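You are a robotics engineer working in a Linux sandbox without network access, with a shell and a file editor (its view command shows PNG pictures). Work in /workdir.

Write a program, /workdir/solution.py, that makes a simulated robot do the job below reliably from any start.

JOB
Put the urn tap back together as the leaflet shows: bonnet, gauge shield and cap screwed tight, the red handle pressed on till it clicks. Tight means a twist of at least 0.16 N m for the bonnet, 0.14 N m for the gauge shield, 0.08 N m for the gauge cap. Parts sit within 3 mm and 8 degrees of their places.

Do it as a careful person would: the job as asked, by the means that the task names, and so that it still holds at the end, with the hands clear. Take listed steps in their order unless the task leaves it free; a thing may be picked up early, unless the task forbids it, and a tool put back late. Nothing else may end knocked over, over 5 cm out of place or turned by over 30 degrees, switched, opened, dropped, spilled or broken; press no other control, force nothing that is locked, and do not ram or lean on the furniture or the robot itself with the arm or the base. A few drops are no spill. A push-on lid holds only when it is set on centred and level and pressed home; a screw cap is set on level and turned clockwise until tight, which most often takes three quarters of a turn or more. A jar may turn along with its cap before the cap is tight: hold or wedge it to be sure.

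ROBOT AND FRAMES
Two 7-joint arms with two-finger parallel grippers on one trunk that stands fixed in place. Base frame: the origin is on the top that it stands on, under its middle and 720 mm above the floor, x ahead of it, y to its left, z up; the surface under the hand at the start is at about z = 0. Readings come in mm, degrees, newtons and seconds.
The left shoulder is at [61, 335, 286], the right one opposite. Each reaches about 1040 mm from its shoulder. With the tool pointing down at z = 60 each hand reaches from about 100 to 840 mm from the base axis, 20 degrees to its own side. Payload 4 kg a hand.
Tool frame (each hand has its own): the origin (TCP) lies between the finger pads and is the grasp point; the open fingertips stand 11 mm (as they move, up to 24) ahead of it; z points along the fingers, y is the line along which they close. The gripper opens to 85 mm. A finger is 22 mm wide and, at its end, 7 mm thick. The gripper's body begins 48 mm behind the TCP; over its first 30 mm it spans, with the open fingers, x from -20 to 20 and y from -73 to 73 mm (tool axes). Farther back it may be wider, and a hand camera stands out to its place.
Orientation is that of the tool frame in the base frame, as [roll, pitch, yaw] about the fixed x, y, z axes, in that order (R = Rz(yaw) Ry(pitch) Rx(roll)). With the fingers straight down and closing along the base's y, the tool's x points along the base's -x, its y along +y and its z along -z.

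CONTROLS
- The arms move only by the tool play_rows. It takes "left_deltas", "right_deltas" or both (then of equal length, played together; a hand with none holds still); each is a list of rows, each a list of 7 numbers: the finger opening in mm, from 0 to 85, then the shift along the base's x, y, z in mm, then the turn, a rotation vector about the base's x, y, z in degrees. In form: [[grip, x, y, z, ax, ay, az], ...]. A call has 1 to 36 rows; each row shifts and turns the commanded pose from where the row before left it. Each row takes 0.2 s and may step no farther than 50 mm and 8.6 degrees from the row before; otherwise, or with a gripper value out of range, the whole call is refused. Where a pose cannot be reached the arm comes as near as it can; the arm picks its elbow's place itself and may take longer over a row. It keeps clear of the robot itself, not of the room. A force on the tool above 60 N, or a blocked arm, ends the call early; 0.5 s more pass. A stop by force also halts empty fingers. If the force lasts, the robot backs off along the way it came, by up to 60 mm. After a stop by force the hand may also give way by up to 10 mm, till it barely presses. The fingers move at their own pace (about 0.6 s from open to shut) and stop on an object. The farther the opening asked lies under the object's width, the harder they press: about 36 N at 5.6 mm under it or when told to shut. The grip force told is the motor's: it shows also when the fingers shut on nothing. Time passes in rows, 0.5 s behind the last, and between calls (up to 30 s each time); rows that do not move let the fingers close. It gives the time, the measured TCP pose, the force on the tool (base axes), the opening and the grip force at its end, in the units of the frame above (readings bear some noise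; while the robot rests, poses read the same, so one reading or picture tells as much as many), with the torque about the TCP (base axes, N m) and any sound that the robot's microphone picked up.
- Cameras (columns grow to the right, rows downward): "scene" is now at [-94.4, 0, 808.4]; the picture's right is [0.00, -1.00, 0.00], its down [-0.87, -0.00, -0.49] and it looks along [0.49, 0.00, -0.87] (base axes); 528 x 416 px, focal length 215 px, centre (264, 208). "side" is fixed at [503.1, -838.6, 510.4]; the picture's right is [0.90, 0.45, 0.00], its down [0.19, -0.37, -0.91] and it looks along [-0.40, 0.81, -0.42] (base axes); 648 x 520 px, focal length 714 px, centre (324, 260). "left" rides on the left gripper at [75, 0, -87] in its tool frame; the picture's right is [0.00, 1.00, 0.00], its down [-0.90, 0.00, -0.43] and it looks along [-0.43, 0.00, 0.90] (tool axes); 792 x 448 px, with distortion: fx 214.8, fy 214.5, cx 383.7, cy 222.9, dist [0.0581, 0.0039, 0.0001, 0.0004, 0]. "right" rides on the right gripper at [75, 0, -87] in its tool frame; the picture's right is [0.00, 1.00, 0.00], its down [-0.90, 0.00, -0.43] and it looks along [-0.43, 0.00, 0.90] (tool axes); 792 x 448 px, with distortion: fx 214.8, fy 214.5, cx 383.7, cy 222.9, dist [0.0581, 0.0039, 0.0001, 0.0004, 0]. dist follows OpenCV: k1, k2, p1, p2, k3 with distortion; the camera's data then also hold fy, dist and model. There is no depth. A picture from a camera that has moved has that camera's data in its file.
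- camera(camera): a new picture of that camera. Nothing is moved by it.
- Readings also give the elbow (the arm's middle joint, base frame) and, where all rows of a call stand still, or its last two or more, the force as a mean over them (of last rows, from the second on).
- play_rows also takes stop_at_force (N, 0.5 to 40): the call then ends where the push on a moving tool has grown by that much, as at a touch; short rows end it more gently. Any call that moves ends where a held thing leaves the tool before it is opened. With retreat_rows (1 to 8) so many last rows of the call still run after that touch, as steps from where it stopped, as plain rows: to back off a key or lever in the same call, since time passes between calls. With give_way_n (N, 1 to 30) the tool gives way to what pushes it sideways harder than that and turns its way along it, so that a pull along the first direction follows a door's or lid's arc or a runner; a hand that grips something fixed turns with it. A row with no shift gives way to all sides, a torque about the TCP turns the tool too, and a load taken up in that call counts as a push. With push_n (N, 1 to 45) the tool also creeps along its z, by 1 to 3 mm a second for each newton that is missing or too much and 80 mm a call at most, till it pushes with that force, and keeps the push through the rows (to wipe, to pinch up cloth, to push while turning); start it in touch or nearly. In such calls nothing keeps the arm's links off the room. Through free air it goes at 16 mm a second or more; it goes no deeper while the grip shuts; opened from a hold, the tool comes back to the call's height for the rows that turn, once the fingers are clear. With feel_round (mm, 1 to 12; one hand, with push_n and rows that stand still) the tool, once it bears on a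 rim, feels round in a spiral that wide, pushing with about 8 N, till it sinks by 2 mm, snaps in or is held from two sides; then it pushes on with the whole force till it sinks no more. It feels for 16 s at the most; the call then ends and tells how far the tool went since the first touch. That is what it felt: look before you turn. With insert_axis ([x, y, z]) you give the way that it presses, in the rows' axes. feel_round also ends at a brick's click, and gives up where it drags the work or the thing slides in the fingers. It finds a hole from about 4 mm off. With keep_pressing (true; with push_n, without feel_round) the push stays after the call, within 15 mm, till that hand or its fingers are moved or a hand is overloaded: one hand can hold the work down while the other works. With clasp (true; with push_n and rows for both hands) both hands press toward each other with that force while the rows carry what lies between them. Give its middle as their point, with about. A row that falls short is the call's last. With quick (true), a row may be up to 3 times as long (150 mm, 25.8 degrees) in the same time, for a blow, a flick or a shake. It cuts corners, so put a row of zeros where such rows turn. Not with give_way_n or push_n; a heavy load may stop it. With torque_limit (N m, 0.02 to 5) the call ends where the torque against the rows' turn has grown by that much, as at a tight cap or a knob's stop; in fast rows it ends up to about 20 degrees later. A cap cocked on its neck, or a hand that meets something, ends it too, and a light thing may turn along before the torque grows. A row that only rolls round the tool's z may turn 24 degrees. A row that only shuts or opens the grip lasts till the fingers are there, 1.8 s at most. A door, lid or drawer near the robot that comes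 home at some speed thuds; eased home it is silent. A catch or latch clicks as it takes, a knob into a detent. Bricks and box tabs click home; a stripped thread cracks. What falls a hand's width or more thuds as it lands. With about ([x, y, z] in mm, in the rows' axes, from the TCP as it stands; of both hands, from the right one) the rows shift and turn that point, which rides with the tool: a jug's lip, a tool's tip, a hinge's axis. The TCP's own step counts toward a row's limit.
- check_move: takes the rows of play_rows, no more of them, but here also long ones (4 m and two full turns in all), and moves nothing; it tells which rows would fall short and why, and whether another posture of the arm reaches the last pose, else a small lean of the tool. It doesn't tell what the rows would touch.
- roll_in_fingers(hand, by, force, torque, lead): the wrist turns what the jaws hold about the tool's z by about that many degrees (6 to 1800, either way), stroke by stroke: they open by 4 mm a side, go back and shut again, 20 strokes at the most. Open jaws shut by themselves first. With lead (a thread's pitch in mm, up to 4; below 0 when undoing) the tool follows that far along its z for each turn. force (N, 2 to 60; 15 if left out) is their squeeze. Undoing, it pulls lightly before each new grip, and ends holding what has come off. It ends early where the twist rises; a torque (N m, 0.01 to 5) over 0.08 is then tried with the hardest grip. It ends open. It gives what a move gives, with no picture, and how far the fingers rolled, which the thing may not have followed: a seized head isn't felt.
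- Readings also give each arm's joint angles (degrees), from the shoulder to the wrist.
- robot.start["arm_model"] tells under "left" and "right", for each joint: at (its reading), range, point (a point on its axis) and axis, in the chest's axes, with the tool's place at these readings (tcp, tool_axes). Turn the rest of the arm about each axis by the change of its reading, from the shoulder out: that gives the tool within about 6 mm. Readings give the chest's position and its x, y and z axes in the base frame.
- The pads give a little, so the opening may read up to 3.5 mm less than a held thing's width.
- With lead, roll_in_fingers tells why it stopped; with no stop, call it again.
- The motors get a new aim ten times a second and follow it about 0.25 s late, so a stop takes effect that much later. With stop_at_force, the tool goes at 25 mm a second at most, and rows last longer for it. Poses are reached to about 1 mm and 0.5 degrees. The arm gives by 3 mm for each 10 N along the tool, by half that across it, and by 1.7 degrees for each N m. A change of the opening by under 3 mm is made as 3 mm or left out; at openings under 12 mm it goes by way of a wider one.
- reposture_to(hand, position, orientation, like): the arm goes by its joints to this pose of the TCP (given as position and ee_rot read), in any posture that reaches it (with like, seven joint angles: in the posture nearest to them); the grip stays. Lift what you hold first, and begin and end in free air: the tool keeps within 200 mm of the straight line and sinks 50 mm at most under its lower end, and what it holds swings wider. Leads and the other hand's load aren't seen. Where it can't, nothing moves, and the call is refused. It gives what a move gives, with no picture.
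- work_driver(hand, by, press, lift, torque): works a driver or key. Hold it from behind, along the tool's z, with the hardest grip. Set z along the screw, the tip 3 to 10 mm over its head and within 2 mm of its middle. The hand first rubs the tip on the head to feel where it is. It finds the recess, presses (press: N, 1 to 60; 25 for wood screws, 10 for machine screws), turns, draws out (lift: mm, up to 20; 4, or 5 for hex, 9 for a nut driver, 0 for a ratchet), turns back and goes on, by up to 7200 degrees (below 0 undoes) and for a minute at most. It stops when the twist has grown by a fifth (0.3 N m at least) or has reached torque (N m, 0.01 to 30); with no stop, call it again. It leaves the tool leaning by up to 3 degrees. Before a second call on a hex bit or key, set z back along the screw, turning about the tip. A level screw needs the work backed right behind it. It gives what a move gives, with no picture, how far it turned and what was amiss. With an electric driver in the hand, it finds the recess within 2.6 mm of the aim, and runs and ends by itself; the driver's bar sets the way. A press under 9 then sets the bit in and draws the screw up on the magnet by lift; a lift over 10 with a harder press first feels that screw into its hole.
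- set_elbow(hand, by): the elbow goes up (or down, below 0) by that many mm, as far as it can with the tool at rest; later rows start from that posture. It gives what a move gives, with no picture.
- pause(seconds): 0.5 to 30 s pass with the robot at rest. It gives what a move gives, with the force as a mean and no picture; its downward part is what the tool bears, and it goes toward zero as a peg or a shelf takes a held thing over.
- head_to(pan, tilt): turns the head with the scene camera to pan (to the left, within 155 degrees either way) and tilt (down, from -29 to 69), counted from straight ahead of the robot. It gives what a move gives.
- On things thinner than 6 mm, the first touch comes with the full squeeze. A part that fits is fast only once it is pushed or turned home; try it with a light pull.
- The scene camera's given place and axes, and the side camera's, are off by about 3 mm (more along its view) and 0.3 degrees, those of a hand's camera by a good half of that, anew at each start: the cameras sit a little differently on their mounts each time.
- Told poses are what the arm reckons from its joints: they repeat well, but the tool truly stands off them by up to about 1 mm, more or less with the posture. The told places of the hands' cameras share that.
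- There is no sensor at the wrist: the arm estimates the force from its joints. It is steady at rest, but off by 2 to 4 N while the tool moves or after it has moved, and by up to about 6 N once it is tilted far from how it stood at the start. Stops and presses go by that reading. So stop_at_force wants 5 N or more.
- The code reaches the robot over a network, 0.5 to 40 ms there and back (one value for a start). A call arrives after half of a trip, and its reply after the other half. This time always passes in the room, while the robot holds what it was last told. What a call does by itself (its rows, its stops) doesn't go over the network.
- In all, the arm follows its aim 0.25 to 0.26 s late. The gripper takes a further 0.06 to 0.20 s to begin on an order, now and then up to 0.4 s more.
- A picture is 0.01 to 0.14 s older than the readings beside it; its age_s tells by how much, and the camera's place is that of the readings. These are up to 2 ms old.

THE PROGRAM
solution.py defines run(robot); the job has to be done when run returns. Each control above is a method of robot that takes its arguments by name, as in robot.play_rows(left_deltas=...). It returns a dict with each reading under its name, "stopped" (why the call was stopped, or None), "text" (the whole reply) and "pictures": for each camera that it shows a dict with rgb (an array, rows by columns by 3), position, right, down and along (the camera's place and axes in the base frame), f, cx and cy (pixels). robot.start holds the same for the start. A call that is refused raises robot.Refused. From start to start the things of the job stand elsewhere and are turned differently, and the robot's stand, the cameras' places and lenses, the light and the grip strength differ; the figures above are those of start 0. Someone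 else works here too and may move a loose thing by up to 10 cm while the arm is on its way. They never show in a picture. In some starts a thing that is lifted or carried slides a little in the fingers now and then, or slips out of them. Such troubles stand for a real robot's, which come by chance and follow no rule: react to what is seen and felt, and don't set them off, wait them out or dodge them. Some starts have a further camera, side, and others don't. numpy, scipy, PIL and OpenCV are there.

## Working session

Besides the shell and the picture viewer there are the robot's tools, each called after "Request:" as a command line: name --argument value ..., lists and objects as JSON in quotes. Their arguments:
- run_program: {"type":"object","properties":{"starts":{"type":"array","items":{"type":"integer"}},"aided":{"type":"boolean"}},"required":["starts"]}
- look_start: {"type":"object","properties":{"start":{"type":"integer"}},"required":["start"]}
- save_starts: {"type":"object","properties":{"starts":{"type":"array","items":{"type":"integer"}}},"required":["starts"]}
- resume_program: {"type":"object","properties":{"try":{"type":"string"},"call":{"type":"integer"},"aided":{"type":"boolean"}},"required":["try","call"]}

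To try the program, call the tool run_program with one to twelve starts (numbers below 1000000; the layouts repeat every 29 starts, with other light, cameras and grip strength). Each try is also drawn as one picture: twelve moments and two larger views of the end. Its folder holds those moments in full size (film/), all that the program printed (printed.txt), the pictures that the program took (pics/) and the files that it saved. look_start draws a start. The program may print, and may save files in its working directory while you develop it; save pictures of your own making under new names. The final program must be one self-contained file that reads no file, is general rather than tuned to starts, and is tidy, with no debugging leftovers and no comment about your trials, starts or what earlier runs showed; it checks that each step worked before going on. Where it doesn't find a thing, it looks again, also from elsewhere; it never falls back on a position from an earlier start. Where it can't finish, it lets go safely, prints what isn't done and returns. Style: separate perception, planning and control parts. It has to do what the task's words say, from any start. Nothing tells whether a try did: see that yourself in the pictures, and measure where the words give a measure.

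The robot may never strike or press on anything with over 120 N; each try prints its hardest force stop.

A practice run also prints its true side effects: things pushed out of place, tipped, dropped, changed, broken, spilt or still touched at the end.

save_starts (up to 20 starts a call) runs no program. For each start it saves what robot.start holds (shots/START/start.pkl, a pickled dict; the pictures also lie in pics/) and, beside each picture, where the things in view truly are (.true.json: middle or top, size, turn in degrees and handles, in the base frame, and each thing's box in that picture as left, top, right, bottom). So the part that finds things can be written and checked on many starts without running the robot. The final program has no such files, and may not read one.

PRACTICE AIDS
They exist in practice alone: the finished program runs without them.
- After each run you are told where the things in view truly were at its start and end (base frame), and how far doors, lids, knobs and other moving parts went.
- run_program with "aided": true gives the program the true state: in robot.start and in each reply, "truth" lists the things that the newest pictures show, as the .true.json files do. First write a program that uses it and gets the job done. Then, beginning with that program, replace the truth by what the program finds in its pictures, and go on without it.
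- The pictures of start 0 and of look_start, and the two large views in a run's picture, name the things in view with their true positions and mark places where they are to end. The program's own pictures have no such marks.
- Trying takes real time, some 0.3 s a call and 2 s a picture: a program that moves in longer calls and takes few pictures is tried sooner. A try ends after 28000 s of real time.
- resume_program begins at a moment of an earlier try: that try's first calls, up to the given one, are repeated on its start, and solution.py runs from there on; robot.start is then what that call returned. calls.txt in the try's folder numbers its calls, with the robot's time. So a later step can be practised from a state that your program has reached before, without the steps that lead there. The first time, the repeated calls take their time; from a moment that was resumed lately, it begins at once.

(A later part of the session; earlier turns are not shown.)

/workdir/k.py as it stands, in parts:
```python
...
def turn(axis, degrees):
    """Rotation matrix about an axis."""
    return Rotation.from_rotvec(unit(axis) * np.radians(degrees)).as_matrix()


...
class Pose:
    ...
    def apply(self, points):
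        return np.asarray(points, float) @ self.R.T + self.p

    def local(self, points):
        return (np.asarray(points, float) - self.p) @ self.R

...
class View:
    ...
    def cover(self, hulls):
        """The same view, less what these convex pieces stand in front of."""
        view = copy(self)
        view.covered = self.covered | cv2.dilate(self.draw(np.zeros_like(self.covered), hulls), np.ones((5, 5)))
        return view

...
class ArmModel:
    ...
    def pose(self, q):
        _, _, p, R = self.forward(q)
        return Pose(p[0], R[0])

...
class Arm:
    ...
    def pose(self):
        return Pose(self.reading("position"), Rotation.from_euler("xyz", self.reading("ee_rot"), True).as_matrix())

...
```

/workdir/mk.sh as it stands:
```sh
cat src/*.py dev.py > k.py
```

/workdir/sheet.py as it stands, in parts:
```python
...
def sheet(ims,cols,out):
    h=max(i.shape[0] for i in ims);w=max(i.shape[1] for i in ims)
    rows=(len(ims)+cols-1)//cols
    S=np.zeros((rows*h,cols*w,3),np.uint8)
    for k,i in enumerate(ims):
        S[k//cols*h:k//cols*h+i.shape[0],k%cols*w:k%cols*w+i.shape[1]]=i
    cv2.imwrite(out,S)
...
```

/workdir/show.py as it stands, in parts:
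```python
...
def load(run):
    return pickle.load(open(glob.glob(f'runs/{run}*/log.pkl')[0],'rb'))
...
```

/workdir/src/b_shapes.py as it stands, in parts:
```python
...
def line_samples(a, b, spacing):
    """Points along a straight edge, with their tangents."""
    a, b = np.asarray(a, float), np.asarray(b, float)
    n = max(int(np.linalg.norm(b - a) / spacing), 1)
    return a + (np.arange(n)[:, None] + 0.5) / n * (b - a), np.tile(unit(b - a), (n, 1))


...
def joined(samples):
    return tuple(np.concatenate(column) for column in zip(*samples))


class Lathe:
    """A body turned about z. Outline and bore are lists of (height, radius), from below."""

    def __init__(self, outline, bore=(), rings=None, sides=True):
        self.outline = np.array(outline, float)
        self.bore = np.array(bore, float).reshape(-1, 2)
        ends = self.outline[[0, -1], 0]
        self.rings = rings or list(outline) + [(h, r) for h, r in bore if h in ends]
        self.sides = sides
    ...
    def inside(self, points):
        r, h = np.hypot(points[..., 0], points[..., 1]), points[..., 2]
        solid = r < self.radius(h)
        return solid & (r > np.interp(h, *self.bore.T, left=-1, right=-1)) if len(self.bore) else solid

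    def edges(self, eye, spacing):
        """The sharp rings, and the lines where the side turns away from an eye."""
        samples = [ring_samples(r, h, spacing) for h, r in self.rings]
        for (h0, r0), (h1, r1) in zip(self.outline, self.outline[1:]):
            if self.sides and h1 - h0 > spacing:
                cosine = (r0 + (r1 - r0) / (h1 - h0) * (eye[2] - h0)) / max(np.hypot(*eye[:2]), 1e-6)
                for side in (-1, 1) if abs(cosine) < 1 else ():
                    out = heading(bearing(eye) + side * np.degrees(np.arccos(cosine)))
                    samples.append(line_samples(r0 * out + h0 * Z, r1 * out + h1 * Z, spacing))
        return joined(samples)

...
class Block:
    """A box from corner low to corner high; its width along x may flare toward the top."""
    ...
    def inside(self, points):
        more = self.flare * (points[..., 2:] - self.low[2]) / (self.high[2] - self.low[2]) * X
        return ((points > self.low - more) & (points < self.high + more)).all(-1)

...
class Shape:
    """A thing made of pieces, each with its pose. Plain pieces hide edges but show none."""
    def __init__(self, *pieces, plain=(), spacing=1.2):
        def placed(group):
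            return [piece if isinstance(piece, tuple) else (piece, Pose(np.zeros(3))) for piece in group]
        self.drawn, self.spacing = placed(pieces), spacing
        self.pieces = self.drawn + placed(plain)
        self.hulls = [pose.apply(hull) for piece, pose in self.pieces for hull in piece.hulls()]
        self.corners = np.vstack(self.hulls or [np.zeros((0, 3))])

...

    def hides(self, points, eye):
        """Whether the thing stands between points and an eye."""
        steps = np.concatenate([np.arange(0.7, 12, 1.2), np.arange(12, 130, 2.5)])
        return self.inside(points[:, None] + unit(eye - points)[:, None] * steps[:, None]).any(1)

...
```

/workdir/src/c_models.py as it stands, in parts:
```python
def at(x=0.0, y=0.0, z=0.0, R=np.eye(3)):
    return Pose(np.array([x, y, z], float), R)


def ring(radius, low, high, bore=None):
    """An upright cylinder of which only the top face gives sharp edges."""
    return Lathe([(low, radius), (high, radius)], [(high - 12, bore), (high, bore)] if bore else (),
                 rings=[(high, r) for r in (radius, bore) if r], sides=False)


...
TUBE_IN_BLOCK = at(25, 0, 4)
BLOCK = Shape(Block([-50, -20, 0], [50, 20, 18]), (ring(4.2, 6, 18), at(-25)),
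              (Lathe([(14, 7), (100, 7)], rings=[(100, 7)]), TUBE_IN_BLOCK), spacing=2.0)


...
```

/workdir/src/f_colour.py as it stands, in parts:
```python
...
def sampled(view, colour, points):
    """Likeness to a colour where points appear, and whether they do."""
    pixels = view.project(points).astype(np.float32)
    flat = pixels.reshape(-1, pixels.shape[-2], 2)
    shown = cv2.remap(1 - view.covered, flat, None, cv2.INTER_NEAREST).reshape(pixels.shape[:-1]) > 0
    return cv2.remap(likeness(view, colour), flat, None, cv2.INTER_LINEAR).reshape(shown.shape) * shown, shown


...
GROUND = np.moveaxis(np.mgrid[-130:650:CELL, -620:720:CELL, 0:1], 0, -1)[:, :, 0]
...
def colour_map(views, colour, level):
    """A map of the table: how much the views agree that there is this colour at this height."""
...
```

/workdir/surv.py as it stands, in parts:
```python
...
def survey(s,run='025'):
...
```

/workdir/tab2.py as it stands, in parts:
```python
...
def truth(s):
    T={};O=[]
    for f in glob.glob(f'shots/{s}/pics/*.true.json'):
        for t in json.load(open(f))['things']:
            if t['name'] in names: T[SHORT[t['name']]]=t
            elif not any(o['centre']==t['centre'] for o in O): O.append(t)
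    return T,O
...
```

```bash
cd /workdir && cat dev.py surv.py tab2.py e12.py t16.py show.py sheet.py
```

```text
import pickle,glob,json,sys,time
from sheet import sheet
np.set_printoptions(precision=2,suppress=True,linewidth=200)
def tri(obs):
    A=np.zeros((3,3));b=np.zeros(3)
    for v,px in obs:
        d=v.rays([px])[0];M=np.eye(3)-np.outer(d,d);A+=M;b+=M@v.pose.p
    p=np.linalg.solve(A,b)
    return p,[np.linalg.norm(v.project(p)-px).round(1) for v,px in obs]
def loadpic(f):
    d=json.load(open(f[:-4]+'.json')); d['rgb']=cv2.imread(f)[:,:,::-1].copy(); return d
def toolpose(r,h): return Pose(np.array(r[h+'_position'],float), Rotation.from_euler('xyz',r[h+'_ee_rot'],degrees=True).as_matrix())
def zoom(v,centre,half=50,k=5,pts=(),gain=1.0,cols=((0,0,255),(255,0,0),(0,255,255),(255,0,255))):
    c=np.round(v.project(np.array(centre,float)) if len(centre)==3 else centre).astype(int)
    hx,hy=(half,half) if np.isscalar(half) else half
    M=np.array([[k,0,(hx-c[0])*k],[0,k,(hy-c[1])*k]],float)
    im=cv2.warpAffine(cv2.convertScaleAbs(v.rgb[:,:,::-1],alpha=gain),M,(int(2*hx*k),int(2*hy*k)),flags=cv2.INTER_CUBIC)
    for P,col in zip(pts,cols):
        P=np.asarray(P,float)
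        if len(P)==0: continue
        for u in (v.project(P) if P.shape[-1]==3 else P).reshape(-1,2):
            u=M@[*u,1]
            if abs(u).max()<5000: cv2.circle(im,(int(u[0]*8),int(u[1]*8)),8,col,-1,cv2.LINE_AA,3)
    return im
def circ(c,r,n=60,R=np.eye(3)):
    a=np.linspace(0,2*np.pi,n,endpoint=False); return np.array(c)+r*np.stack([np.cos(a),np.sin(a),0*a],1)@R.T
def seg(a,b,n=20): return np.linspace(np.array(a,float),np.array(b,float),n)
def boxpts(lo,hi,n=15):
    c=np.array([[x,y,z] for x in (lo[0],hi[0]) for y in (lo[1],hi[1]) for z in (lo[2],hi[2])],float)
    return np.vstack([seg(c[i],c[j],n) for i in range(8) for j in range(i) if bin(i^j).count('1')==1])
from scipy.optimize import least_squares
MOUNT={'left':Pose(np.array([74.5,0.2,-86.7]),Rotation.from_matrix(np.array([[0,1,0],[-.903,0,-.43],[-.43,0,.903]]).T).as_matrix())}
def delta(v): return Pose(np.array(v[:3],float),Rotation.from_rotvec(np.radians(v[3:6])).as_matrix())
def paramfit(build,x0,views,prior=None,reaches=(5,3,2,1.5,1.5,1.2),verbose=True):
    """build(x,k,eye=None)->(shape,pose,campose); numeric fit with fixed sample topology per round"""
    x=np.array(x0,float)
    def raw(x,k):
        sh,pose,cp=build(x,k); eye=pose.local(cp.p)
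        S=[]
        for piece,pp in sh.drawn:
            S.append(rawedges(piece,pp.local(eye),pp))
        p,t=joined(S); return sh,pose,cp,eye,p,t
    for reach in reaches:
        data=[]
        for k,v in enumerate(views):
            sh,pose,cp,eye,p,t=raw(x,k); v.pose=cp
            keep=~sh.hides(p,eye)&v.sees(v.project(pose.apply(p)))
            u,n=v.normals(pose.apply(p[keep]),t[keep]@pose.R.T)
            o,w=v.nearest_edges(u,n,reach); data.append((keep,u+o[:,None]*n,n,np.sqrt(w/(1+(o/max(reach/3,0.35))**2))))
        def res(y):
            R=[]
            for k,v in enumerate(views):
                sh,pose,cp,eye,p,t=raw(y,k); v.pose=cp; keep,u,n,w=data[k]
                R.append(w*((v.project(pose.apply(p[keep]))-u)*n).sum(1))
            if prior is not None: R.append((y-x0)/np.array(prior)*0.8)
            return np.concatenate(R)
        r=least_squares(res,x,max_nfev=3,method='trf',x_scale='jac'); x=r.x
        res(x)
    if verbose: print('median res',np.median(abs(r.fun)))
    return x,data
def rawedges(piece,eye,pp):
    def ls(a,b,n): 
        return a+(np.arange(n)[:,None]+.5)/n*(b-a),np.tile(unit(b-a),(n,1))
    if isinstance(piece,Block):
        S=[ls(piece.corners[i],piece.corners[i|b],24) for i in range(8) for b in (1,2,4) if not i&b]
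    else:
        a=np.linspace(0,2*np.pi,48,endpoint=False)
        S=[(np.column_stack([r*np.cos(a),r*np.sin(a),h+0*a]),np.column_stack([-np.sin(a),np.cos(a),0*a])) for h,r in piece.rings]
        for (h0,r0),(h1,r1) in zip(piece.outline,piece.outline[1:]):
            if piece.sides and h1-h0>0.01:
                c=(r0+(r1-r0)/(h1-h0)*(eye[2]-h0))/max(np.hypot(*eye[:2]),1e-6)
                for s in (-1,1):
                    out=heading(bearing(eye)+s*np.degrees(np.arccos(np.clip(c,-1,1))))
                    k=1 if abs(c)<1 else 0.5
                    S.append(ls(k*r0*out+h0*Z,k*r1*out+h1*Z,12))
    p,t=joined(S); return pp.apply(p),t@pp.R.T
from k import *
from tab2 import truth
def survey(s,run='025'):
    L=pickle.load(open(glob.glob(f'runs/{run}_start{s}/log.pkl')[0],'rb')); st=L['start']
    M={h:camera_mount(st['pictures'][h],toolpose(st,h))[0] for h in HANDS}
    V=[]
    for l in L['log']:
        T=toolpose(l['read'],l['cam']); v=View(l['pic'],T@M[l['cam']]); v.hand=l['cam']
        V.append(v.cover([T.apply(b.corners) for b in finger_blocks(85)]))
    return V,truth(s)
import json,glob,pickle,os
names=['seat cup','valve stem','valve spring','bonnet','tap handle','gauge seal','sight tube','gauge shield','gauge cap','leaflet']
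SHORT=dict(zip(names,'cup stem spring bonnet handle seal tube shield cap leaflet'.split()))
def truth(s):
    T={};O=[]
    for f in glob.glob(f'shots/{s}/pics/*.true.json'):
        for t in json.load(open(f))['things']:
            if t['name'] in names: T[SHORT[t['name']]]=t
            elif not any(o['centre']==t['centre'] for o in O): O.append(t)
    return T,O
if __name__=='__main__':
  for s in range(29):
    if not os.path.exists(f'shots/{s}'): continue
    T,O=truth(s)
    d=pickle.load(open(f'shots/{s}/start.pkl','rb'))
    print(s,'S' if 'side' in d['pictures'] else '-',' '.join(f"{n[:3]}({T[n]['centre'][0]:.0f},{T[n]['centre'][1]:.0f}){'L' if T[n]['tilt']>20 and n not in('handle','shield') else ''}" for n in SHORT.values() if n in T))
import pickle
np.set_printoptions(precision=0,suppress=True,linewidth=220)
def run(robot):
    b=Body(robot); log=[]
    def pic(a):
        r=robot.camera(camera=a.hand)
        log.append(dict(name='survey',cam=a.hand,pic=r['pictures'][a.hand],read={k:v for k,v in b.readings.items() if k not in('pictures','truth')},truth=r.get('truth')))
    def go(a,az,r,z,tw):
        ok=a.move(*a.model.arc(a.pose,a.model.unpolar([a.side*az,r,z,0,0,a.side*tw]),-a.joints[6]))
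        return ok
    out=[]
    for a in b.arms.values():
        q0=a.joints
        a.move(Pose(np.array([*a.pose.p[:2],350.]),a.pose.R))
        ok=go(a,55,420,330,0); q1=a.joints
        b.call('set_elbow',hand=a.hand,by=300); q2=a.joints; s=f'{a.hand[0]} {ok} {q0} {q1} {q2}'
        if abs(q2[2])>30:
            P=a.model.unpolar([a.side*55,420,330,0,0,0]); q,_=a.model.solve(P.p[None],P.R[None],np.zeros(1))
            try: b.call('reposture_to',hand=a.hand,position=P.p.tolist(),like=q[0].tolist(),orientation=Rotation.from_matrix(P.R).as_euler('xyz',degrees=True).tolist()); s+=f' rep {q[0]} {a.joints}'
            except robot.Refused as e: s+=f' REFUSED {q[0]} {e}'
        out.append(s); a.aim=a.pose
    for a in b.arms.values():
        pic(a); s=a.hand[0]
        for V in ((12,270,300,-12),(-35,330,300,35),(-66,260,300,50)):
            ok=go(a,*V); pic(a); s+=f' {ok} {a.joints}'
        ok=go(a,55,420,330,0); out.append(s+f' {a.joints}')
    open('out.txt','w').write('\n'.join(out)+'\n')
    pickle.dump(dict(log=log,start={k:v for k,v in robot.start.items()}),open('log.pkl','wb'))
from surv import *
for s in map(int,sys.argv[2:]):
    V,(T,O)=survey(s)
    for n in sys.argv[1].split(','):
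        k={**PARTS,'tap':BODY_KIND,'block':BLOCK_KIND}[n]; t=time.time()
        M=detect(k,V,np.ones(GROUND.shape[:2]),(0,90) if n in PARTS else (0,))
        tr=np.array(T[n]['centre'][:2]) if n in T else (np.array(T['tube']['centre'][:2]) if n=='block' else None)
        M.sort(key=lambda m:-m[2].score*m[3])
        def at_(m): return (m.pose.apply(k.middle) if n!='block' else (m.pose@TUBE_IN_BLOCK).p)[:2]
        print(s,n,'%.1fs'%(time.time()-t),' | '.join('t%d r%.2f s%.2f c%.2f n%d %s'%(tl,r,m.score,c,m.edges,'e%.1f'%np.linalg.norm(at_(m)-tr) if tr is not None else (m.pose.p.round(),round(bearing(m.pose.R[:,0])))) for tl,r,m,c in M[:4]))
from k import *
import importlib.util
def load(run):
    return pickle.load(open(glob.glob(f'runs/{run}*/log.pkl')[0],'rb'))
if __name__=='__main__':
    L=load(sys.argv[1]); ims=[]
    print([(i,l['name']) for i,l in enumerate(L)])
    for i in sys.argv[2:]:
        l=L[int(i)]; v=View(l['pic'])
        if l['cam'] in HANDS: im=zoom(v,(384,255),(80,80),3,gain=1.3)[::-1,::-1].copy()
        else: im=zoom(v,(266,0,110),(80,80),3)
        cv2.putText(im,f'{i} {l["name"]}',(5,20),0,.6,(255,255,255),2); ims.append(im)
    sheet(ims,min(len(ims),4),'v/a.png')
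import cv2,sys,numpy as np,pickle
def sheet(ims,cols,out):
    h=max(i.shape[0] for i in ims);w=max(i.shape[1] for i in ims)
    rows=(len(ims)+cols-1)//cols
    S=np.zeros((rows*h,cols*w,3),np.uint8)
    for k,i in enumerate(ims):
        S[k//cols*h:k//cols*h+i.shape[0],k%cols*w:k%cols*w+i.shape[1]]=i
    cv2.imwrite(out,S)
if __name__=='__main__':
    sheet([cv2.imread(f'shots/{s}/pics/000_scene.png') for s in (1,2,3,9,10,24)],3,'v/a.png')
    sheet([cv2.imread(f'shots/{s}/pics/000_side.png') for s in (1,2,3,9,10,24)],3,'v/b.png')
```

```bash
cd /workdir && cat explib.py && cat mkexp.py && cat e10.py e11.py && python3 tab2.py
```

```text
import pickle,time
np.set_printoptions(precision=1,suppress=True,linewidth=220)
def euler(R): return Rotation.from_matrix(R).as_euler('xyz',degrees=True).tolist()
def toolpose(r,h): return Pose(np.array(r[h+'_position'],float), Rotation.from_euler('xyz',r[h+'_ee_rot'],degrees=True).as_matrix())
def P(x,y,z,yaw=180,R=None): return Pose(np.array([x,y,z],float),tool_down(yaw) if R is None else R)
def rv(R): return np.degrees(Rotation.from_matrix(R).as_rotvec())
def dl(v): return Pose(np.array(v[:3],float),Rotation.from_rotvec(np.radians(v[3:6])).as_matrix())
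class Ex:
    def __init__(s,robot):
        s.r=robot; s.last=robot.start; s.log=[]
        d=robot.start
        s.g={h:(85 if d[h+'_width']>84 else d[h+'_width']) for h in HANDS}
        d0=pickle.load(open('/workdir/shots/0/start.pkl','rb')) if 0 else None
        s.m={h:ArmModel(AM[h],Pose(np.array([0,-.1,285.8]),np.array([[1.0, 0.0004, 0.0], [-0.0004, 1.0, 0.0], [0.0, 0.0, 1.0]]).T)) for h in HANDS}
        s.aim={h:toolpose(d,h) for h in HANDS}
        s.mount={h:dl(MT[h]) for h in HANDS}
    def pose(s,h): return toolpose(s.last,h)
    def rows(s,h,P,g=None,step=45,ang=8):
        P0=s.aim[h]
        if g is not None: s.g[h]=g
        dp=P.p-P0.p; dr=rv(P.R@P0.R.T)
        n=int(max(1,np.ceil(np.linalg.norm(dp)/step),np.ceil(np.linalg.norm(dr)/ang)))
        return [[float(v) for v in (s.g[h],*(dp/n),*(dr/n))] for _ in range(n)]
    def play(s,h,rows,**k):
        rows=[[float(v) for v in r] for r in rows]
        for i in range(0,len(rows),36):
            s.last=s.r.play_rows(**{h+'_deltas':rows[i:i+36]},**k)
        for r in rows: s.aim[h]=s.aim[h].shifted(r[1:4]).turned(Rotation.from_rotvec(np.radians(r[4:])).as_matrix())
        d,a=s.aim[h].gap(s.pose(h))
        if s.last['stopped'] or d>3 or a>2 or 'push_n' in k: s.aim[h]=s.pose(h)
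        return s.last
    def go(s,h,P,g=None,step=45,ang=8,still=0,quiet=False,**k):
        r=s.play(h,s.rows(h,P,g,step,ang)+[[s.g[h],0,0,0,0,0,0]]*still,**k)
        n=s.pose(h)
        if not quiet: s.say(h,'go err %s %s'%(n.p-P.p,rv(n.R@P.R.T)))
        return r
    def by(s,h,d,n=1,rot=(0,0,0),still=0,**k):
        s.play(h,[[s.g[h],*(np.array(d)/n),*(np.array(rot)/n)]]*n+[[s.g[h],0,0,0,0,0,0]]*still,**k); s.say(h,'by %s %s'%(d,k or ''))
    def grip(s,h,g):
        s.g[h]=g; s.play(h,[[g,0,0,0,0,0,0]]); s.say(h,'grip %s'%g)
    def pause(s,h,t):
        s.last=s.r.pause(seconds=t); s.say(h,'pause')
    def ik(s,h,P,sw=0):
        q,ok=s.m[h].solve(P.p[None],P.R[None],np.array([sw],float)); return q[0]
    def rep(s,h,P,sw=0):
        q=s.ik(h,P,sw)
        try:
            s.last=s.r.reposture_to(hand=h,position=P.p.tolist(),orientation=euler(P.R),like=q.tolist())
            s.aim[h]=P; s.say(h,'rep %s'%q); return True
        except s.r.Refused as e: print('REFUSED',P.p,q,e); return False
    def say(s,h,m=''):
        r=s.last; f=lambda k:np.array(r[h+k])
        extra={k:v for k,v in r.items() if not k.startswith(('left_','right_','chest','head','arm_m')) and 'allow a turn' not in k and k not in('text','t','stopped','truth','pictures')}
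        print(m,'| t',r['t'],f('_position'),'F',f('_wrist_force'),'M',r[h+'_moment'],'w',r[h+'_width'],r[h+'_grasp_force'],'q',np.round(r[h+'_joint angles']).astype(int).tolist(),(r['stopped'] or '')[:60],{k[:30]:str(v)[:80] for k,v in extra.items() if not k.startswith('stopped')} or '')
    def pic(s,c,name=''):
        r=s.r.camera(camera=c); p=r['pictures'][c]
        s.log.append(dict(name=name,cam=c,pic=p,read={k:v for k,v in s.last.items() if k!='pictures'},truth=r.get('truth')))
        pickle.dump(s.log,open('log.pkl','wb'))
        s.truth={t['name']:t for t in (r.get('truth') or [])}
        if c not in HANDS: return View(p)
        return View(p,s.pose(c)@s.mount[c])
    def masked(s,h,v,held=None):
        T=s.pose(h)
        return v.cover([T.apply(b.corners) for b in finger_blocks(s.last[h+'_width'])]+([(T@held[1]).apply(u) for u in SHAPES[held[0]].hulls] if held else []))
    def locate(s,h,name,guess,spread=(5,5,.3,0,0,0)):
        v=s.masked(h,s.pic(h,name)); m=fit(SHAPES[name],guess,[v],spread)
        print('  ',name,'at',m.pose.p,round(m.score,2)); return m.pose
    def inhand(s,h,name,held,v=None,spread=(.35,.1,.8,.1,.3,0)):
        v=v or s.pic(h,name+'_held'); T=s.pose(h)
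        w=s.last[h+'_width']; H=held
        m=fit(SHAPES[name],T@held,[v],spread,pivot=held.inverse().p,axes=T.R,reaches=(2.5,2,1.5,1.2),keep=lambda p:(abs(H.apply(p)[:,1])<w/2-1)|(H.apply(p)[:,2]>32))
        n=T.inverse()@m.pose; print('   held',name,n.p,'was',held.p,'axis',n.axis*57.3,round(m.score,2)); return n
    def tap(s,h,guess,held=None,v=None):
        v=s.masked(h,v or s.pic(h,'tap'),held); m=fit(TAP,guess,[v],(3,3,2,.2,.2,1))
        print('   tap',m.pose.p,rv(m.pose.R),round(m.score,2)); return m.pose

    def exact(s,h,T,above=(12,5),step=10):
        for a in (*above,0):
            s.go(h,T.shifted([0,0,a]),step=step,quiet=a>0)
            e=s.pose(h).p-s.aim[h].p; s.aim[h]=s.aim[h].shifted(e*0.7)
    def take(s,h,name,xy,tips,yaw,wide,shut,z=0,lift=130,top=25):
        G=P(*xy,z+tips+24.3,yaw); L=P(*(G.p-75*heading(yaw))[:2],max(z+top+45,G.p[2]+30),yaw)
        s.go(h,P(*L.p[:2],max(s.aim[h].p[2],L.p[2]),yaw),g=wide,quiet=True); s.go(h,L,quiet=True)
        part=s.locate(h,name,at(*xy,z)); G=P(*part.p[:2],G.p[2],yaw)
        s.go(h,P(*G.p[:2],L.p[2],yaw),quiet=True); s.exact(h,G,(10,)); s.grip(h,shut)
        held=s.pose(h).inverse()@part; held=Pose(held.p*[1,0,1],held.R)
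        s.by(h,(0,0,lift),5); return s.inhand(h,name,held)
    def over(s,h,name,held,tap,x,z,yaw,gap=35,onto=None):
        goal=tap.apply([x,0,z]); T=P(0,0,0,yaw); T=T.shifted(goal+[0,0,gap]-(T@held).p)
        s.go(h,P(*T.p[:2],max(s.aim[h].p[2],T.p[2]),yaw),quiet=True); s.go(h,T,quiet=True)
        v=s.pic(h,'hover'); held=s.inhand(h,name,held,v); tap=s.tap(h,tap,(name,held),v)
        goal=tap.apply([x,0,z])
        if onto:
            n,zz,hh=onto; m=fit(SHAPES[n],at(*tap.apply([x,0,zz])),[s.masked(h,v,(name,held))],(1.5,1.5,.4,1.5,1.5,0),keep=lambda p:p[:,2]>hh)
            goal=m.pose.apply([0,0,z-zz]); print('   onto',n,tap.local(m.pose.p),tap.local(goal),round(m.score,2))
        T=T.shifted(goal+[0,0,3]-(T@held).p); s.exact(h,T)
        print('   part bottom from goal',(s.pose(h)@held).p-goal); return held,tap
    def lying(s,h,name,xy,yaws,zc,sc,dip,cam):
        s.go(h,P(*(np.array([*xy,0])-75*heading(cam))[:2],max(s.aim[h].p[2],130),cam),g=50,quiet=True); s.go(h,P(*s.aim[h].p[:2],110,cam),quiet=True)
        v=s.masked(h,s.pic(h,name)); best=None
        for y in yaws:
            u=heading(y)*np.cos(np.radians(dip))-Z*np.sin(np.radians(dip)); R=np.column_stack([heading(y+90),np.cross(u,heading(y+90)),u])
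            m=fit(SHAPES[name],Pose(np.array([*xy,zc])-sc*u,R),[v],(4,4,.3,0,0,6),pivot=np.array([0,0,sc]))
            if best is None or m.score>best.score: best=m
        print('  lying',name,best.pose.p,bearing(best.pose.axis),round(best.score,2)); return best.pose
    def lean_take(s,h,name,part,alpha,s0,wide,shut):
        u=unit(part.axis*[1,1,0]); a=np.radians(alpha)
        z=-Z*np.cos(a)-u*np.sin(a); xx=-u*np.cos(a)+Z*np.sin(a); R=np.column_stack([xx,np.cross(z,xx),z])
        c=part.apply([0,0,s0]); c[2]=2.0
        G=Pose(c-R@[-11,0,24.3],R)
        s.go(h,Pose(G.p+[0,0,100],R),g=wide); s.exact(h,G,(30,10),step=25); s.grip(h,shut)
        held=s.pose(h).inverse()@part; held=Pose(held.p*[1,0,1],held.R)
        s.by(h,(0,0,120),4); return s.inhand(h,name,held,spread=(.8,.1,.8,.3,2,.3))
    def stand(s,h,name,held,xy,yaw,wide):
        T=s.pose(h); R=swing((T@held).axis,Z)@T.R; R=turn(Z,yaw-bearing(R[:,2]))@R
        G=Pose(np.array([*xy,0])-R@held.p,R)
        s.go(h,Pose(np.array([*G.p[:2],s.aim[h].p[2]+30]),R)); s.go(h,G.shifted([0,0,30]),quiet=True)
        held=s.inhand(h,name,held,spread=(.8,.1,.8,.3,2,.3))
        s.go(h,G.shifted([0,0,6]),quiet=True); s.by(h,(0,0,-9),9,stop_at_force=5); print('  bottom',(s.pose(h)@held).p,(s.pose(h)@held).axis*57.3)
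        s.pic(h,'stood'); s.grip(h,wide); s.by(h,-50*R[:,2],3); s.by(h,(0,0,60),2); s.pic(h,'left'); s.pic('side')
        return (G@held)
import sys,glob
from k import *
d=pickle.load(open('shots/0/start.pkl','rb'))
MT={}
for h in HANDS:
    m,_=camera_mount(d['pictures'][h],toolpose(d,h)); MT[h]=[*m.p.tolist(),*np.degrees(Rotation.from_matrix(m.R).as_rotvec()).tolist()]
src=''.join(open(f).read() for f in ['src/a_geometry.py','src/b_shapes.py','src/c_models.py','src/d_view.py','src/e_fit.py','src/h_kin.py'])
open('solution.py','w').write(src+'\nAM=%r\nMT=%r\n'%(json.loads(json.dumps(d['arm_model'])),MT)+open('explib.py').read()+open(sys.argv[1]).read())
TAP0=Pose(np.array([265.7,23.3,0]),turn(Z,-90.7))
def run(robot):
    x=Ex(robot); h='left'; tap=TAP0; x.g[h]=45
    x.go(h,P(265,-45,260,215),quiet=True); x.go(h,P(247,-179,260,290),quiet=True)
    held=x.take(h,'cap',(247,-179),3,290,50,0,lift=220,top=15)
    held,tap=x.over(h,'cap',held,tap,NARROW_X,178,270,gap=30,onto=('shield',82,80))
    x.pic(h,'over')
    x.by(h,(0,0,-10),10,stop_at_force=6); print('bottom',tap.local((x.pose(h)@held).p)); x.pic(h,'on'); print(x.truth.get('gauge cap'))
    for k in range(4):
        x.last=robot.roll_in_fingers(hand=h,by=360,force=30,torque=.2,lead=2); x.aim[h]=x.pose(h); x.say(h,'roll'); x.pic(h,'t'); print(x.truth.get('gauge cap'),x.truth.get('gauge shield'))
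        if x.last['stopped']: break
    x.last=robot.roll_in_fingers(hand=h,by=90,force=30,torque=.2,lead=2); x.aim[h]=x.pose(h); x.say(h,'roll'); x.pic(h,'t'); print(x.truth.get('gauge cap'),x.truth.get('gauge shield'))
    x.g[h]=50; x.by(h,(0,0,60),2); x.pic(h,'after'); x.pic('side'); print(bearing(x.pose(h).R[:,0]))
TAP0=Pose(np.array([265.7,23.3,0]),turn(Z,-90.7))
def run(robot):
    x=Ex(robot); h='left'; tap=TAP0
    x.by(h,(0,0,110),3); x.go(h,P(218,79,200,-17),quiet=True)
    x.go(h,P(218-75*.956,79+75*.29,170,-17),quiet=True)
    v=x.masked(h,x.pic(h,'handle')); best=None
    for y in (-17,163):
      for sc in (22,25,28):
        u=heading(y)*np.cos(np.radians(8.7))-Z*np.sin(np.radians(8.7)); R=np.column_stack([heading(y+90),np.cross(u,heading(y+90)),u])
        m=fit(SHAPES['handle'],Pose(np.array([218,79,11.5])-sc*u*[1,1,0],R),[v],(4,4,1,0,0,6),pivot=np.array([0,0,25]))
        if best is None or m.score>best.score: best=m
    part=best.pose; print(part.p,bearing(part.axis),best.score); y=bearing(part.axis)
    c=part.apply([0,0,10]); x.go(h,P(*c[:2],170,-17),g=32,quiet=True); x.go(h,P(*c[:2],60,-17),quiet=True); x.go(h,P(*c[:2],28,-17),step=10); x.grip(h,0)
    x.go(h,P(*c[:2],150,-17),quiet=True); y2=wrap(-17+90-y); x.go(h,P(300,250,170,y2),quiet=True); x.go(h,P(330,260,29,y2),step=25); x.grip(h,40); x.by(h,(0,0,120),3)
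    x.go(h,P(330,330,130,-90),quiet=True)
    v=x.masked(h,x.pic(h,'handle')); u=heading(90)*np.cos(np.radians(8.7))-Z*np.sin(np.radians(8.7)); R=np.column_stack([heading(180),np.cross(u,heading(180)),u])
    m=fit(SHAPES['handle'],Pose(np.array([330,250,part.p[2]]),R),[v],(4,4,1,0,0,6),pivot=np.array([0,0,25])); print(m.pose.p,m.score,x.truth.get('tap handle'))
    held=x.lean_take(h,'handle',m.pose,50,17,36,0)
    st=x.stand(h,'handle',held,(470,450),90,40); print(x.truth.get('tap handle'),st.p,bearing(st.R[:,0]))
    yaw=bearing(st.R[:,0]); yaw=wrap(yaw,180); print(yaw)
    x.go(h,P(470,420,170,60),quiet=True); x.go(h,P(470,450,170,yaw),quiet=True)
    L=P(*(st.p-55*heading(yaw))[:2],100,yaw); x.go(h,L,g=30,quiet=True)
    m=fit(SHAPES['handle'],st,[x.masked(h,x.pic(h,'up'))],(3,3,.3,0,0,3),reaches=(7,5,3,2,1.5,1.2)); part=m.pose; print(part.p,bearing(part.R[:,0]),m.score)
    x.go(h,P(*part.p[:2],100,yaw),quiet=True); x.exact(h,P(*part.p[:2],24.3+17.5,yaw),(40,10),step=20); x.grip(h,0)
    held=x.pose(h).inverse()@part; held=Pose(held.p*[1,0,1],held.R); x.by(h,(0,0,200),5); held=x.inhand(h,'handle',held,spread=(1.5,.1,.4,.1,.3,0))
    x.go(h,P(266,23,240,-90.7))
    held,tap=x.over(h,'handle',held,tap,0,117.5,-90.7,gap=35,onto=('stem',65.5,42)); x.pic(h,'over')
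    for k in range(12):
        x.by(h,(0,0,-2),2,still=2); print('bottom',tap.local((x.pose(h)@held).p))
        if x.last['stopped'] or x.last['left_wrist_force'][2]>45 or x.last.get('heard'): break
    x.pic(h,'in'); print(x.truth.get('tap handle'),x.truth.get('valve stem'))
0 S cup(189,-318) ste(200,214) spr(101,-91) bon(179,-99) han(218,79) sea(194,-164) tub(284,138) shi(403,322) cap(247,-179) lea(489,-24)
1 S cup(139,-278) ste(287,371) spr(188,-254) bon(168,145) han(143,291) sea(108,-183) tub(269,217) shi(66,89) cap(291,-220) lea(452,6)
2 S cup(215,-286) ste(50,244) spr(46,-108) bon(96,-35) han(137,74) sea(229,-237) tub(199,159) shi(263,309) cap(120,-195) lea(506,-710)
3 S cup(171,-274) ste(176,183) spr(135,-222) bon(122,235) han(134,112) sea(342,-315) tub(254,126) shi(95,51) cap(82,-142) lea(506,-710)
4 S cup(154,-350) ste(140,186) spr(330,-289) bon(228,294) han(335,226) sea(147,-197) tub(239,111) shi(181,39) cap(125,-86) lea(453,-59)
5 S cup(87,5) ste(292,305) spr(132,-141) bon(153,155) han(83,202) sea(140,55) tub(255,156) shi(196,281) cap(338,-247) lea(453,11)
6 S cup(61,-127) ste(181,155) spr(150,-183) bon(83,71) han(108,229) sea(302,-302) tub(260,171) shi(255,321) cap(213,-195) lea(453,11)
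7 S cup(141,-188) ste(104,-127) spr(305,-290) bon(356,200) han(184,133) sea(266,-320) tub(291,144) shi(33,173) cap(128,-266) lea(454,-76)
8 S cup(362,-236) ste(83,130) spr(175,0) bon(152,246) han(121,83) sea(258,-68) tub(290,200) shi(265,358) cap(267,-149) lea(489,47)
9 S cup(36,-74) ste(345,351) spr(124,-24) bon(68,83) han(252,424) sea(154,-164) tub(236,254) shi(136,202) cap(72,-200) lea(453,82)
10 S cup(135,-162) ste(216,188)L spr(327,-353) bon(134,136) han(33,154) sea(240,-297) tub(285,128) shi(121,21) cap(198,-183) lea(506,-710)
11 S cup(97,53) ste(61,158) spr(91,-112) bon(166,139) han(340,274) sea(283,-262) tub(263,167) shi(194,323) cap(254,-174) lea(446,1)
12 S cup(138,-130) ste(356,450) spr(287,-160) bon(109,4) han(160,375) sea(218,185) tub(250,269) shi(380,340) cap(315,-198) lea(477,22)
13 S cup(186,52) ste(165,129) spr(25,-151) bon(116,-1) han(100,-85) sea(135,-121) tub(268,138) shi(153,237) cap(206,-258) lea(453,-59)
14 S cup(181,-235) ste(437,236) spr(213,-293) bon(246,276) han(111,-56) sea(288,-327) tub(290,125) shi(97,89) cap(144,-289) lea(505,-710)
16 S cup(183,-184) ste(125,64) spr(153,-124) bon(368,301) han(190,293) sea(246,130) tub(316,149) shi(104,175) cap(157,-254) lea(489,-26)
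17 S cup(164,-121) ste(185,280) spr(185,19) bon(91,-50) han(250,139) sea(158,-9) tub(321,188) shi(96,154) cap(163,-217) lea(490,-25)
18 S cup(222,-151) ste(350,339) spr(135,-169) bon(173,102) han(218,152) sea(188,-196) tub(299,203) shi(211,320) cap(292,-239) lea(453,12)
19 S cup(308,-330) ste(182,215) spr(77,-143) bon(105,201) han(288,259) sea(105,-83) tub(292,118) shi(124,2) cap(182,-180) lea(451,-65)
20 S cup(172,-94) ste(191,313) spr(181,-186) bon(395,291) han(346,202) sea(118,-61) tub(267,113) shi(126,180) cap(103,-127) lea(480,-44)
21 S cup(126,103) ste(95,149) spr(212,-227) bon(167,175) han(370,238) sea(89,-128) tub(292,118) shi(116,27) cap(102,-30) lea(442,-70)
22 S cup(78,-44) ste(309,268) spr(240,-172) bon(65,-138) han(105,47) sea(106,-88) tub(127,167) shi(258,332) cap(157,-259) lea(453,12)
23 S cup(85,-194) ste(128,-37) spr(219,-217) bon(120,-110) han(57,185) sea(195,-183) tub(260,152) shi(98,89) cap(271,-284) lea(453,-62)
24 S cup(132,-18) ste(39,246) spr(131,40) bon(-13,210) han(306,489) sea(66,-25) tub(191,346) shi(-6,434) cap(197,-50) lea(383,139)
25 S cup(148,-108) ste(372,216) spr(87,-64) bon(121,166) han(204,206) sea(388,-356) tub(229,73) shi(42,212) cap(99,-168) lea(453,-59)
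26 S cup(200,-289) ste(226,245) spr(99,-187) bon(36,190) han(143,209) sea(116,-145) tub(253,94) shi(121,106) cap(81,-239) lea(449,-87)
27 S cup(83,-217) ste(198,184) spr(197,-146) bon(146,-71) han(34,142) sea(100,6) tub(241,224) shi(352,313) cap(147,86) lea(453,12)
28 S cup(140,-121) ste(198,305) spr(103,-27) bon(335,359) han(55,160) sea(186,-204) tub(291,192) shi(138,84) cap(278,-190) lea(453,12)
```

View /workdir/start0/pics/000_side.png

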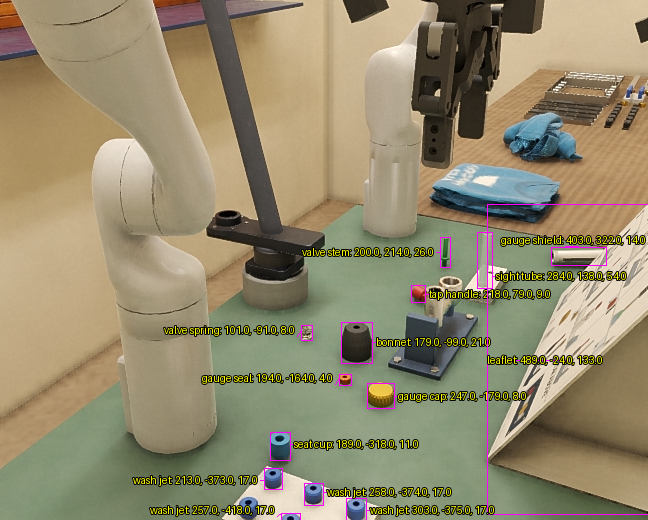

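View /workdir/start0/pics/000_scene.png

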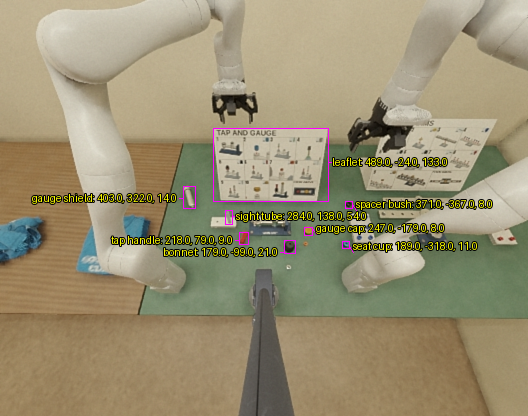

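```bash
cd /workdir && sh mk.sh && cat > t17.py <<'E'
from surv import *
V,(T,O)=survey(int(sys.argv[1]))
sheet([cv2.resize(v.rgb[:,:,::-1],None,fx=.8,fy=.8) for v in V],2,'v/a.png')
E
python3 t17.py 9
```

```text
(no output)
```

View /workdir/v/a.png

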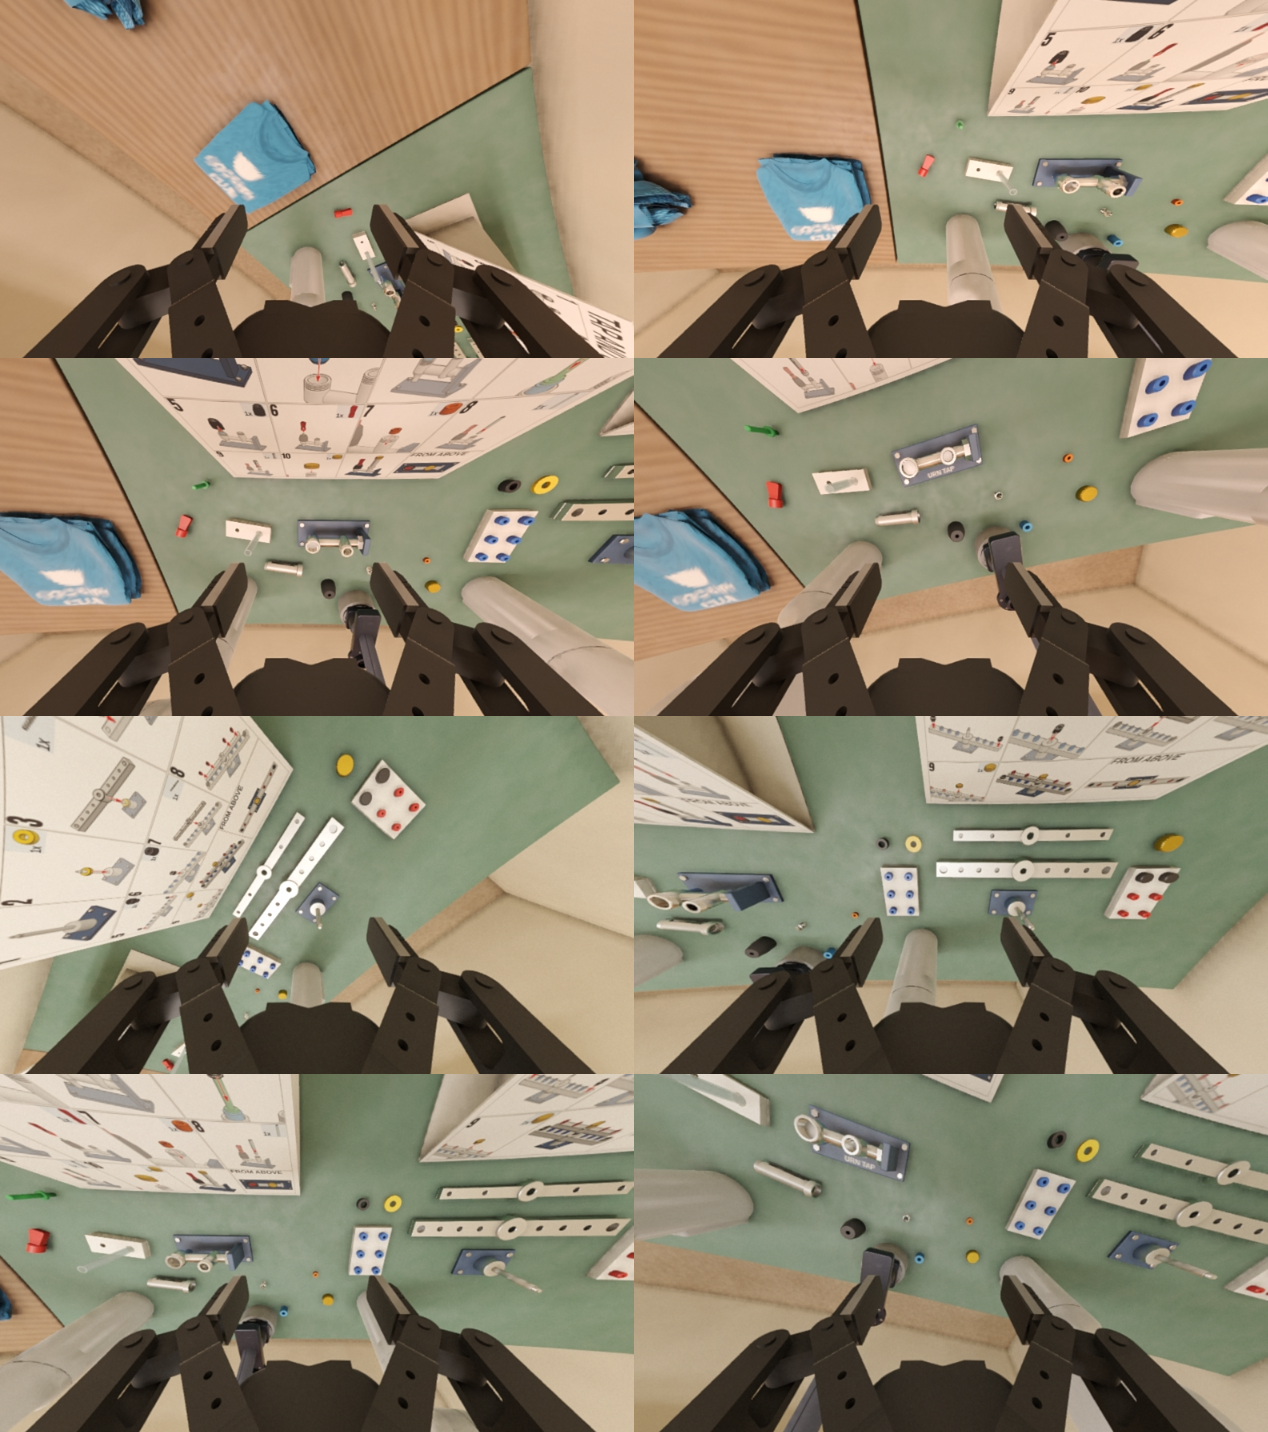

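```bash
cd /workdir && python3 - <<'E'
from tab2 import *
import collections,numpy as np
D=collections.defaultdict(list)
for s in range(29):
    if s==15: continue
    T,O=truth(s)
    for o in O: D[o['name']].append((s,o))
for n,L in D.items():
    c=np.array([o['centre'] for s,o in L]); print(n,len(L),L[0][1].get('size'),'x',c[:,0].min(),c[:,0].max(),'y',c[:,1].min(),c[:,1].max())
print(T['cap'],T['handle'])
d=pickle.load(open('shots/0/start.pkl','rb')); print(d['arm_model']['left']['range'],d['arm_model']['right']['range'])
E
tail -30 runs/024_start*/printed.txt | cut -c1-400 | tail -12; ls runs/024*
```

```text
wash jet 94 [18.0, 18.0, 22.0] x 152.0 303.0 y -454.0 -197.0
spacer bush 27 [24.0, 24.0, 16.0] x 265.0 371.0 y -403.0 -191.0
thrust washer 22 [34.0, 34.0, 6.0] x 264.0 370.0 y -468.0 -256.0
draining block 14 [100.0, 40.0, 18.0] x 185.0 313.0 y 97.0 370.0
folded blue t-shirt 2 [215.0, 244.0, 21.0] x 160.0 161.0 y 675.0 684.0
{'name': 'gauge cap', 'centre': [278.0, -190.0, 8.0], 'size': [32.0, 32.0, 15.0], 'yaw': -141.0, 'tilt': 0, 'foot_top_z': [0.0, 15.0], 'box': [16, -22, 71, 22]} {'name': 'tap handle', 'centre': [55.0, 160.0, 9.0], 'size': [21.0, 20.0, 50.0], 'yaw': 167.0, 'tilt': 99, 'foot_top_z': [-5.0, 23.0]}
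[[-175.0, 175.0], [-126.0, 126.0], [-175.0, 175.0], [2.0, 145.0], [-175.0, 175.0], [-117.0, 117.0], [-175.0, 175.0]] [[-175.0, 175.0], [-126.0, 126.0], [-175.0, 175.0], [2.0, 145.0], [-175.0, 175.0], [-117.0, 117.0], [-175.0, 175.0]]
bottom [  0.5  -0.6 108.5]
by (0, 0, -2)  | t 329.4 [265.6  22.7 150.8] F [0.3 1.  3.4] M [-0.12, 0.09, 0.03] w 10.1 35.5 q [27, 25, -39, 113, 21, 48, 14]  
bottom [  0.4  -0.6 106.8]
by (0, 0, -2)  | t 330.8 [265.7  22.8 149.9] F [-0.2  1.3  5.7] M [-0.12, 0.07, 0.05] w 10.1 35.4 q [27, 25, -38, 113, 21, 48, 14]  
bottom [  0.3  -0.5 105.9]
by (0, 0, -2)  | t 332.1 [265.8  22.6 149.4] F [-0.3  1.7  8.8] M [-0.07, 0.09, 0.02] w 10.1 36.4 q [27, 26, -38, 114, 21, 48, 14]  
bottom [  0.5  -0.4 105.4]
by (0, 0, -2)  | t 333.4 [265.9  22.4 149.1] F [-0.5  2.2 11.4] M [-0.07, 0.1, 0.04] w 10.1 35.7 q [27, 26, -38, 114, 21, 48, 14]  
bottom [  0.7  -0.3 105.1]
by (0, 0, -2)  | t 334.8 [265.8  22.7 149.7] F [-2.1  4.3 18.3] M [0.03, 0.14, 0.06] w 10.1 35.7 q [27, 26, -38, 113, 21, 48, 13]  {'heard': 'snap'}
bottom [  0.2  -0.4 105.7]
{'name': 'tap handle', 'centre': [266.0, 23.0, 131.0], 'size': [21.0, 20.0, 50.0], 'yaw': 89.0, 'tilt': 0, 'foot_top_z': [106.0, 156.0]} {'name': 'valve stem', 'centre': [265.0, 23.0, 92.0], 'size': [16.0, 16.0, 52.0], 'yaw': -22.0, 'tilt': 1, 'foot_top_z': [66.0, 118.0]}
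calls.txt
film
film.png
log.pkl
pics
printed.txt
solution.py
```

```bash
cd /workdir && python3 - <<'E'
import re
s=open('src/b_shapes.py').read()
s=s.replace('''    def edges(self, eye, spacing):
        """The sharp rings,''','''    def distance(self, points):
        """From points to the cylinder that encloses it."""
        h = points[..., 2]
        return box_distance(np.stack([np.hypot(points[..., 0], points[..., 1]) - self.outline[:, 1].max(),
                                      np.maximum(self.outline[0, 0] - h, h - self.outline[-1, 0])], -1))

    def edges(self, eye, spacing):
        """The sharp rings,''')
s=s.replace('''    def edges(self, eye, spacing):
        return joined(line_samples(self.corners[i]''','''    def distance(self, points):
        return box_distance(np.maximum(self.corners.min(0) - points, points - self.corners.max(0)))

    def skin(self, spacing):
        """Points that cover its faces."""
        grid = np.stack(np.meshgrid(*[np.linspace(a, b, int(np.ceil((b - a) / spacing)) + 1)
                                      for a, b in zip(self.low, self.high)]), -1).reshape(-1, 3)
        return grid[((grid == self.low) | (grid == self.high)).any(1)]

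    def edges(self, eye, spacing):
        return joined(line_samples(self.corners[i]''')
s=s.replace('''class Lathe:''','''def box_distance(beyond):
    """Distance from a box, given how far points lie beyond it in each direction; below 0 inside."""
    return np.linalg.norm(np.maximum(beyond, 0), axis=-1) + np.minimum(beyond.max(-1), 0)


class Lathe:''')
s=s.replace('''    def hides(self, points, eye):''','''    def distance(self, points):
        return np.min([piece.distance(pose.local(points)) for piece, pose in self.pieces], axis=0)

    def placed(self, pose):
        """Its convex pieces when it has this pose."""
        return [pose.apply(hull) for hull in self.hulls]

    def hides(self, points, eye):''')
s=s.replace('def placed(group):','def posed(group):').replace('placed(pieces)','posed(pieces)').replace('placed(plain)','posed(plain)')
open('src/b_shapes.py','w').write(s)
s=open('src/c_models.py').read()
s=s.replace('''BLOCK = Shape(Block([-50, -20, 0], [50, 20, 18]), (ring(4.2, 6, 18), at(-25)),
              (Lathe([(14, 7), (100, 7)], rings=[(100, 7)]), TUBE_IN_BLOCK), spacing=2.0)
''','''BLOCK = Shape(Block([-50, -20, 0], [50, 20, 18]), (ring(4.2, 6, 18), at(-25)), (ring(7.5, 6, 18), at(25)), spacing=2.0)
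MAST = Shape(Lathe([(0, 50), (45, 50)]), Lathe([(45, 38), (85, 38)]), Block([-105, -27, 85], [77, 27, 105]),
             (Lathe([(0, 18), (660, 18)]), at(z=105, R=turn(Y, -14))))
ARM_FOOT = Shape(Lathe([(0, 48), (290, 48)]))
''')
open('src/c_models.py','w').write(s)
s=open('src/f_colour.py').read()
s+='''

def bare_map(views):
    """A map of the table: 1 where some view shows it bare, 0 where all show something else, a half where none shows it."""
    bare, shown = np.any([np.array(sampled(view, "bare", GROUND)) > 0.5 for view in views], axis=0)
    return np.float32(np.where(shown, bare & (colour_map(views, "white", 0) < 0.8), 0.5))
'''
open('src/f_colour.py','w').write(s)
E
sh mk.sh; cat > t18.py <<'E'
from surv import *
ims=[]
for s in map(int,sys.argv[1:]):
    V,(T,O)=survey(s); t=time.time()
    hulls=MAST.hulls+ARM_FOOT.placed(at(60,330))+ARM_FOOT.placed(at(60,-330))
    V=[v.cover(hulls) for v in V]
    b=bare_map(V); print(time.time()-t)
    ims.append(np.uint8(np.dstack([b]*3)[::-1,::-1]*255))
sheet(ims,2,'v/a.png')
E
python3 t18.py 1 7 9 13 19 22 24 25
```

```text
0.3877451419830322
0.3433988094329834
0.34787940979003906
0.343609094619751
0.3515434265136719
0.3459665775299072
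0.3492562770843506
0.3570265769958496
```

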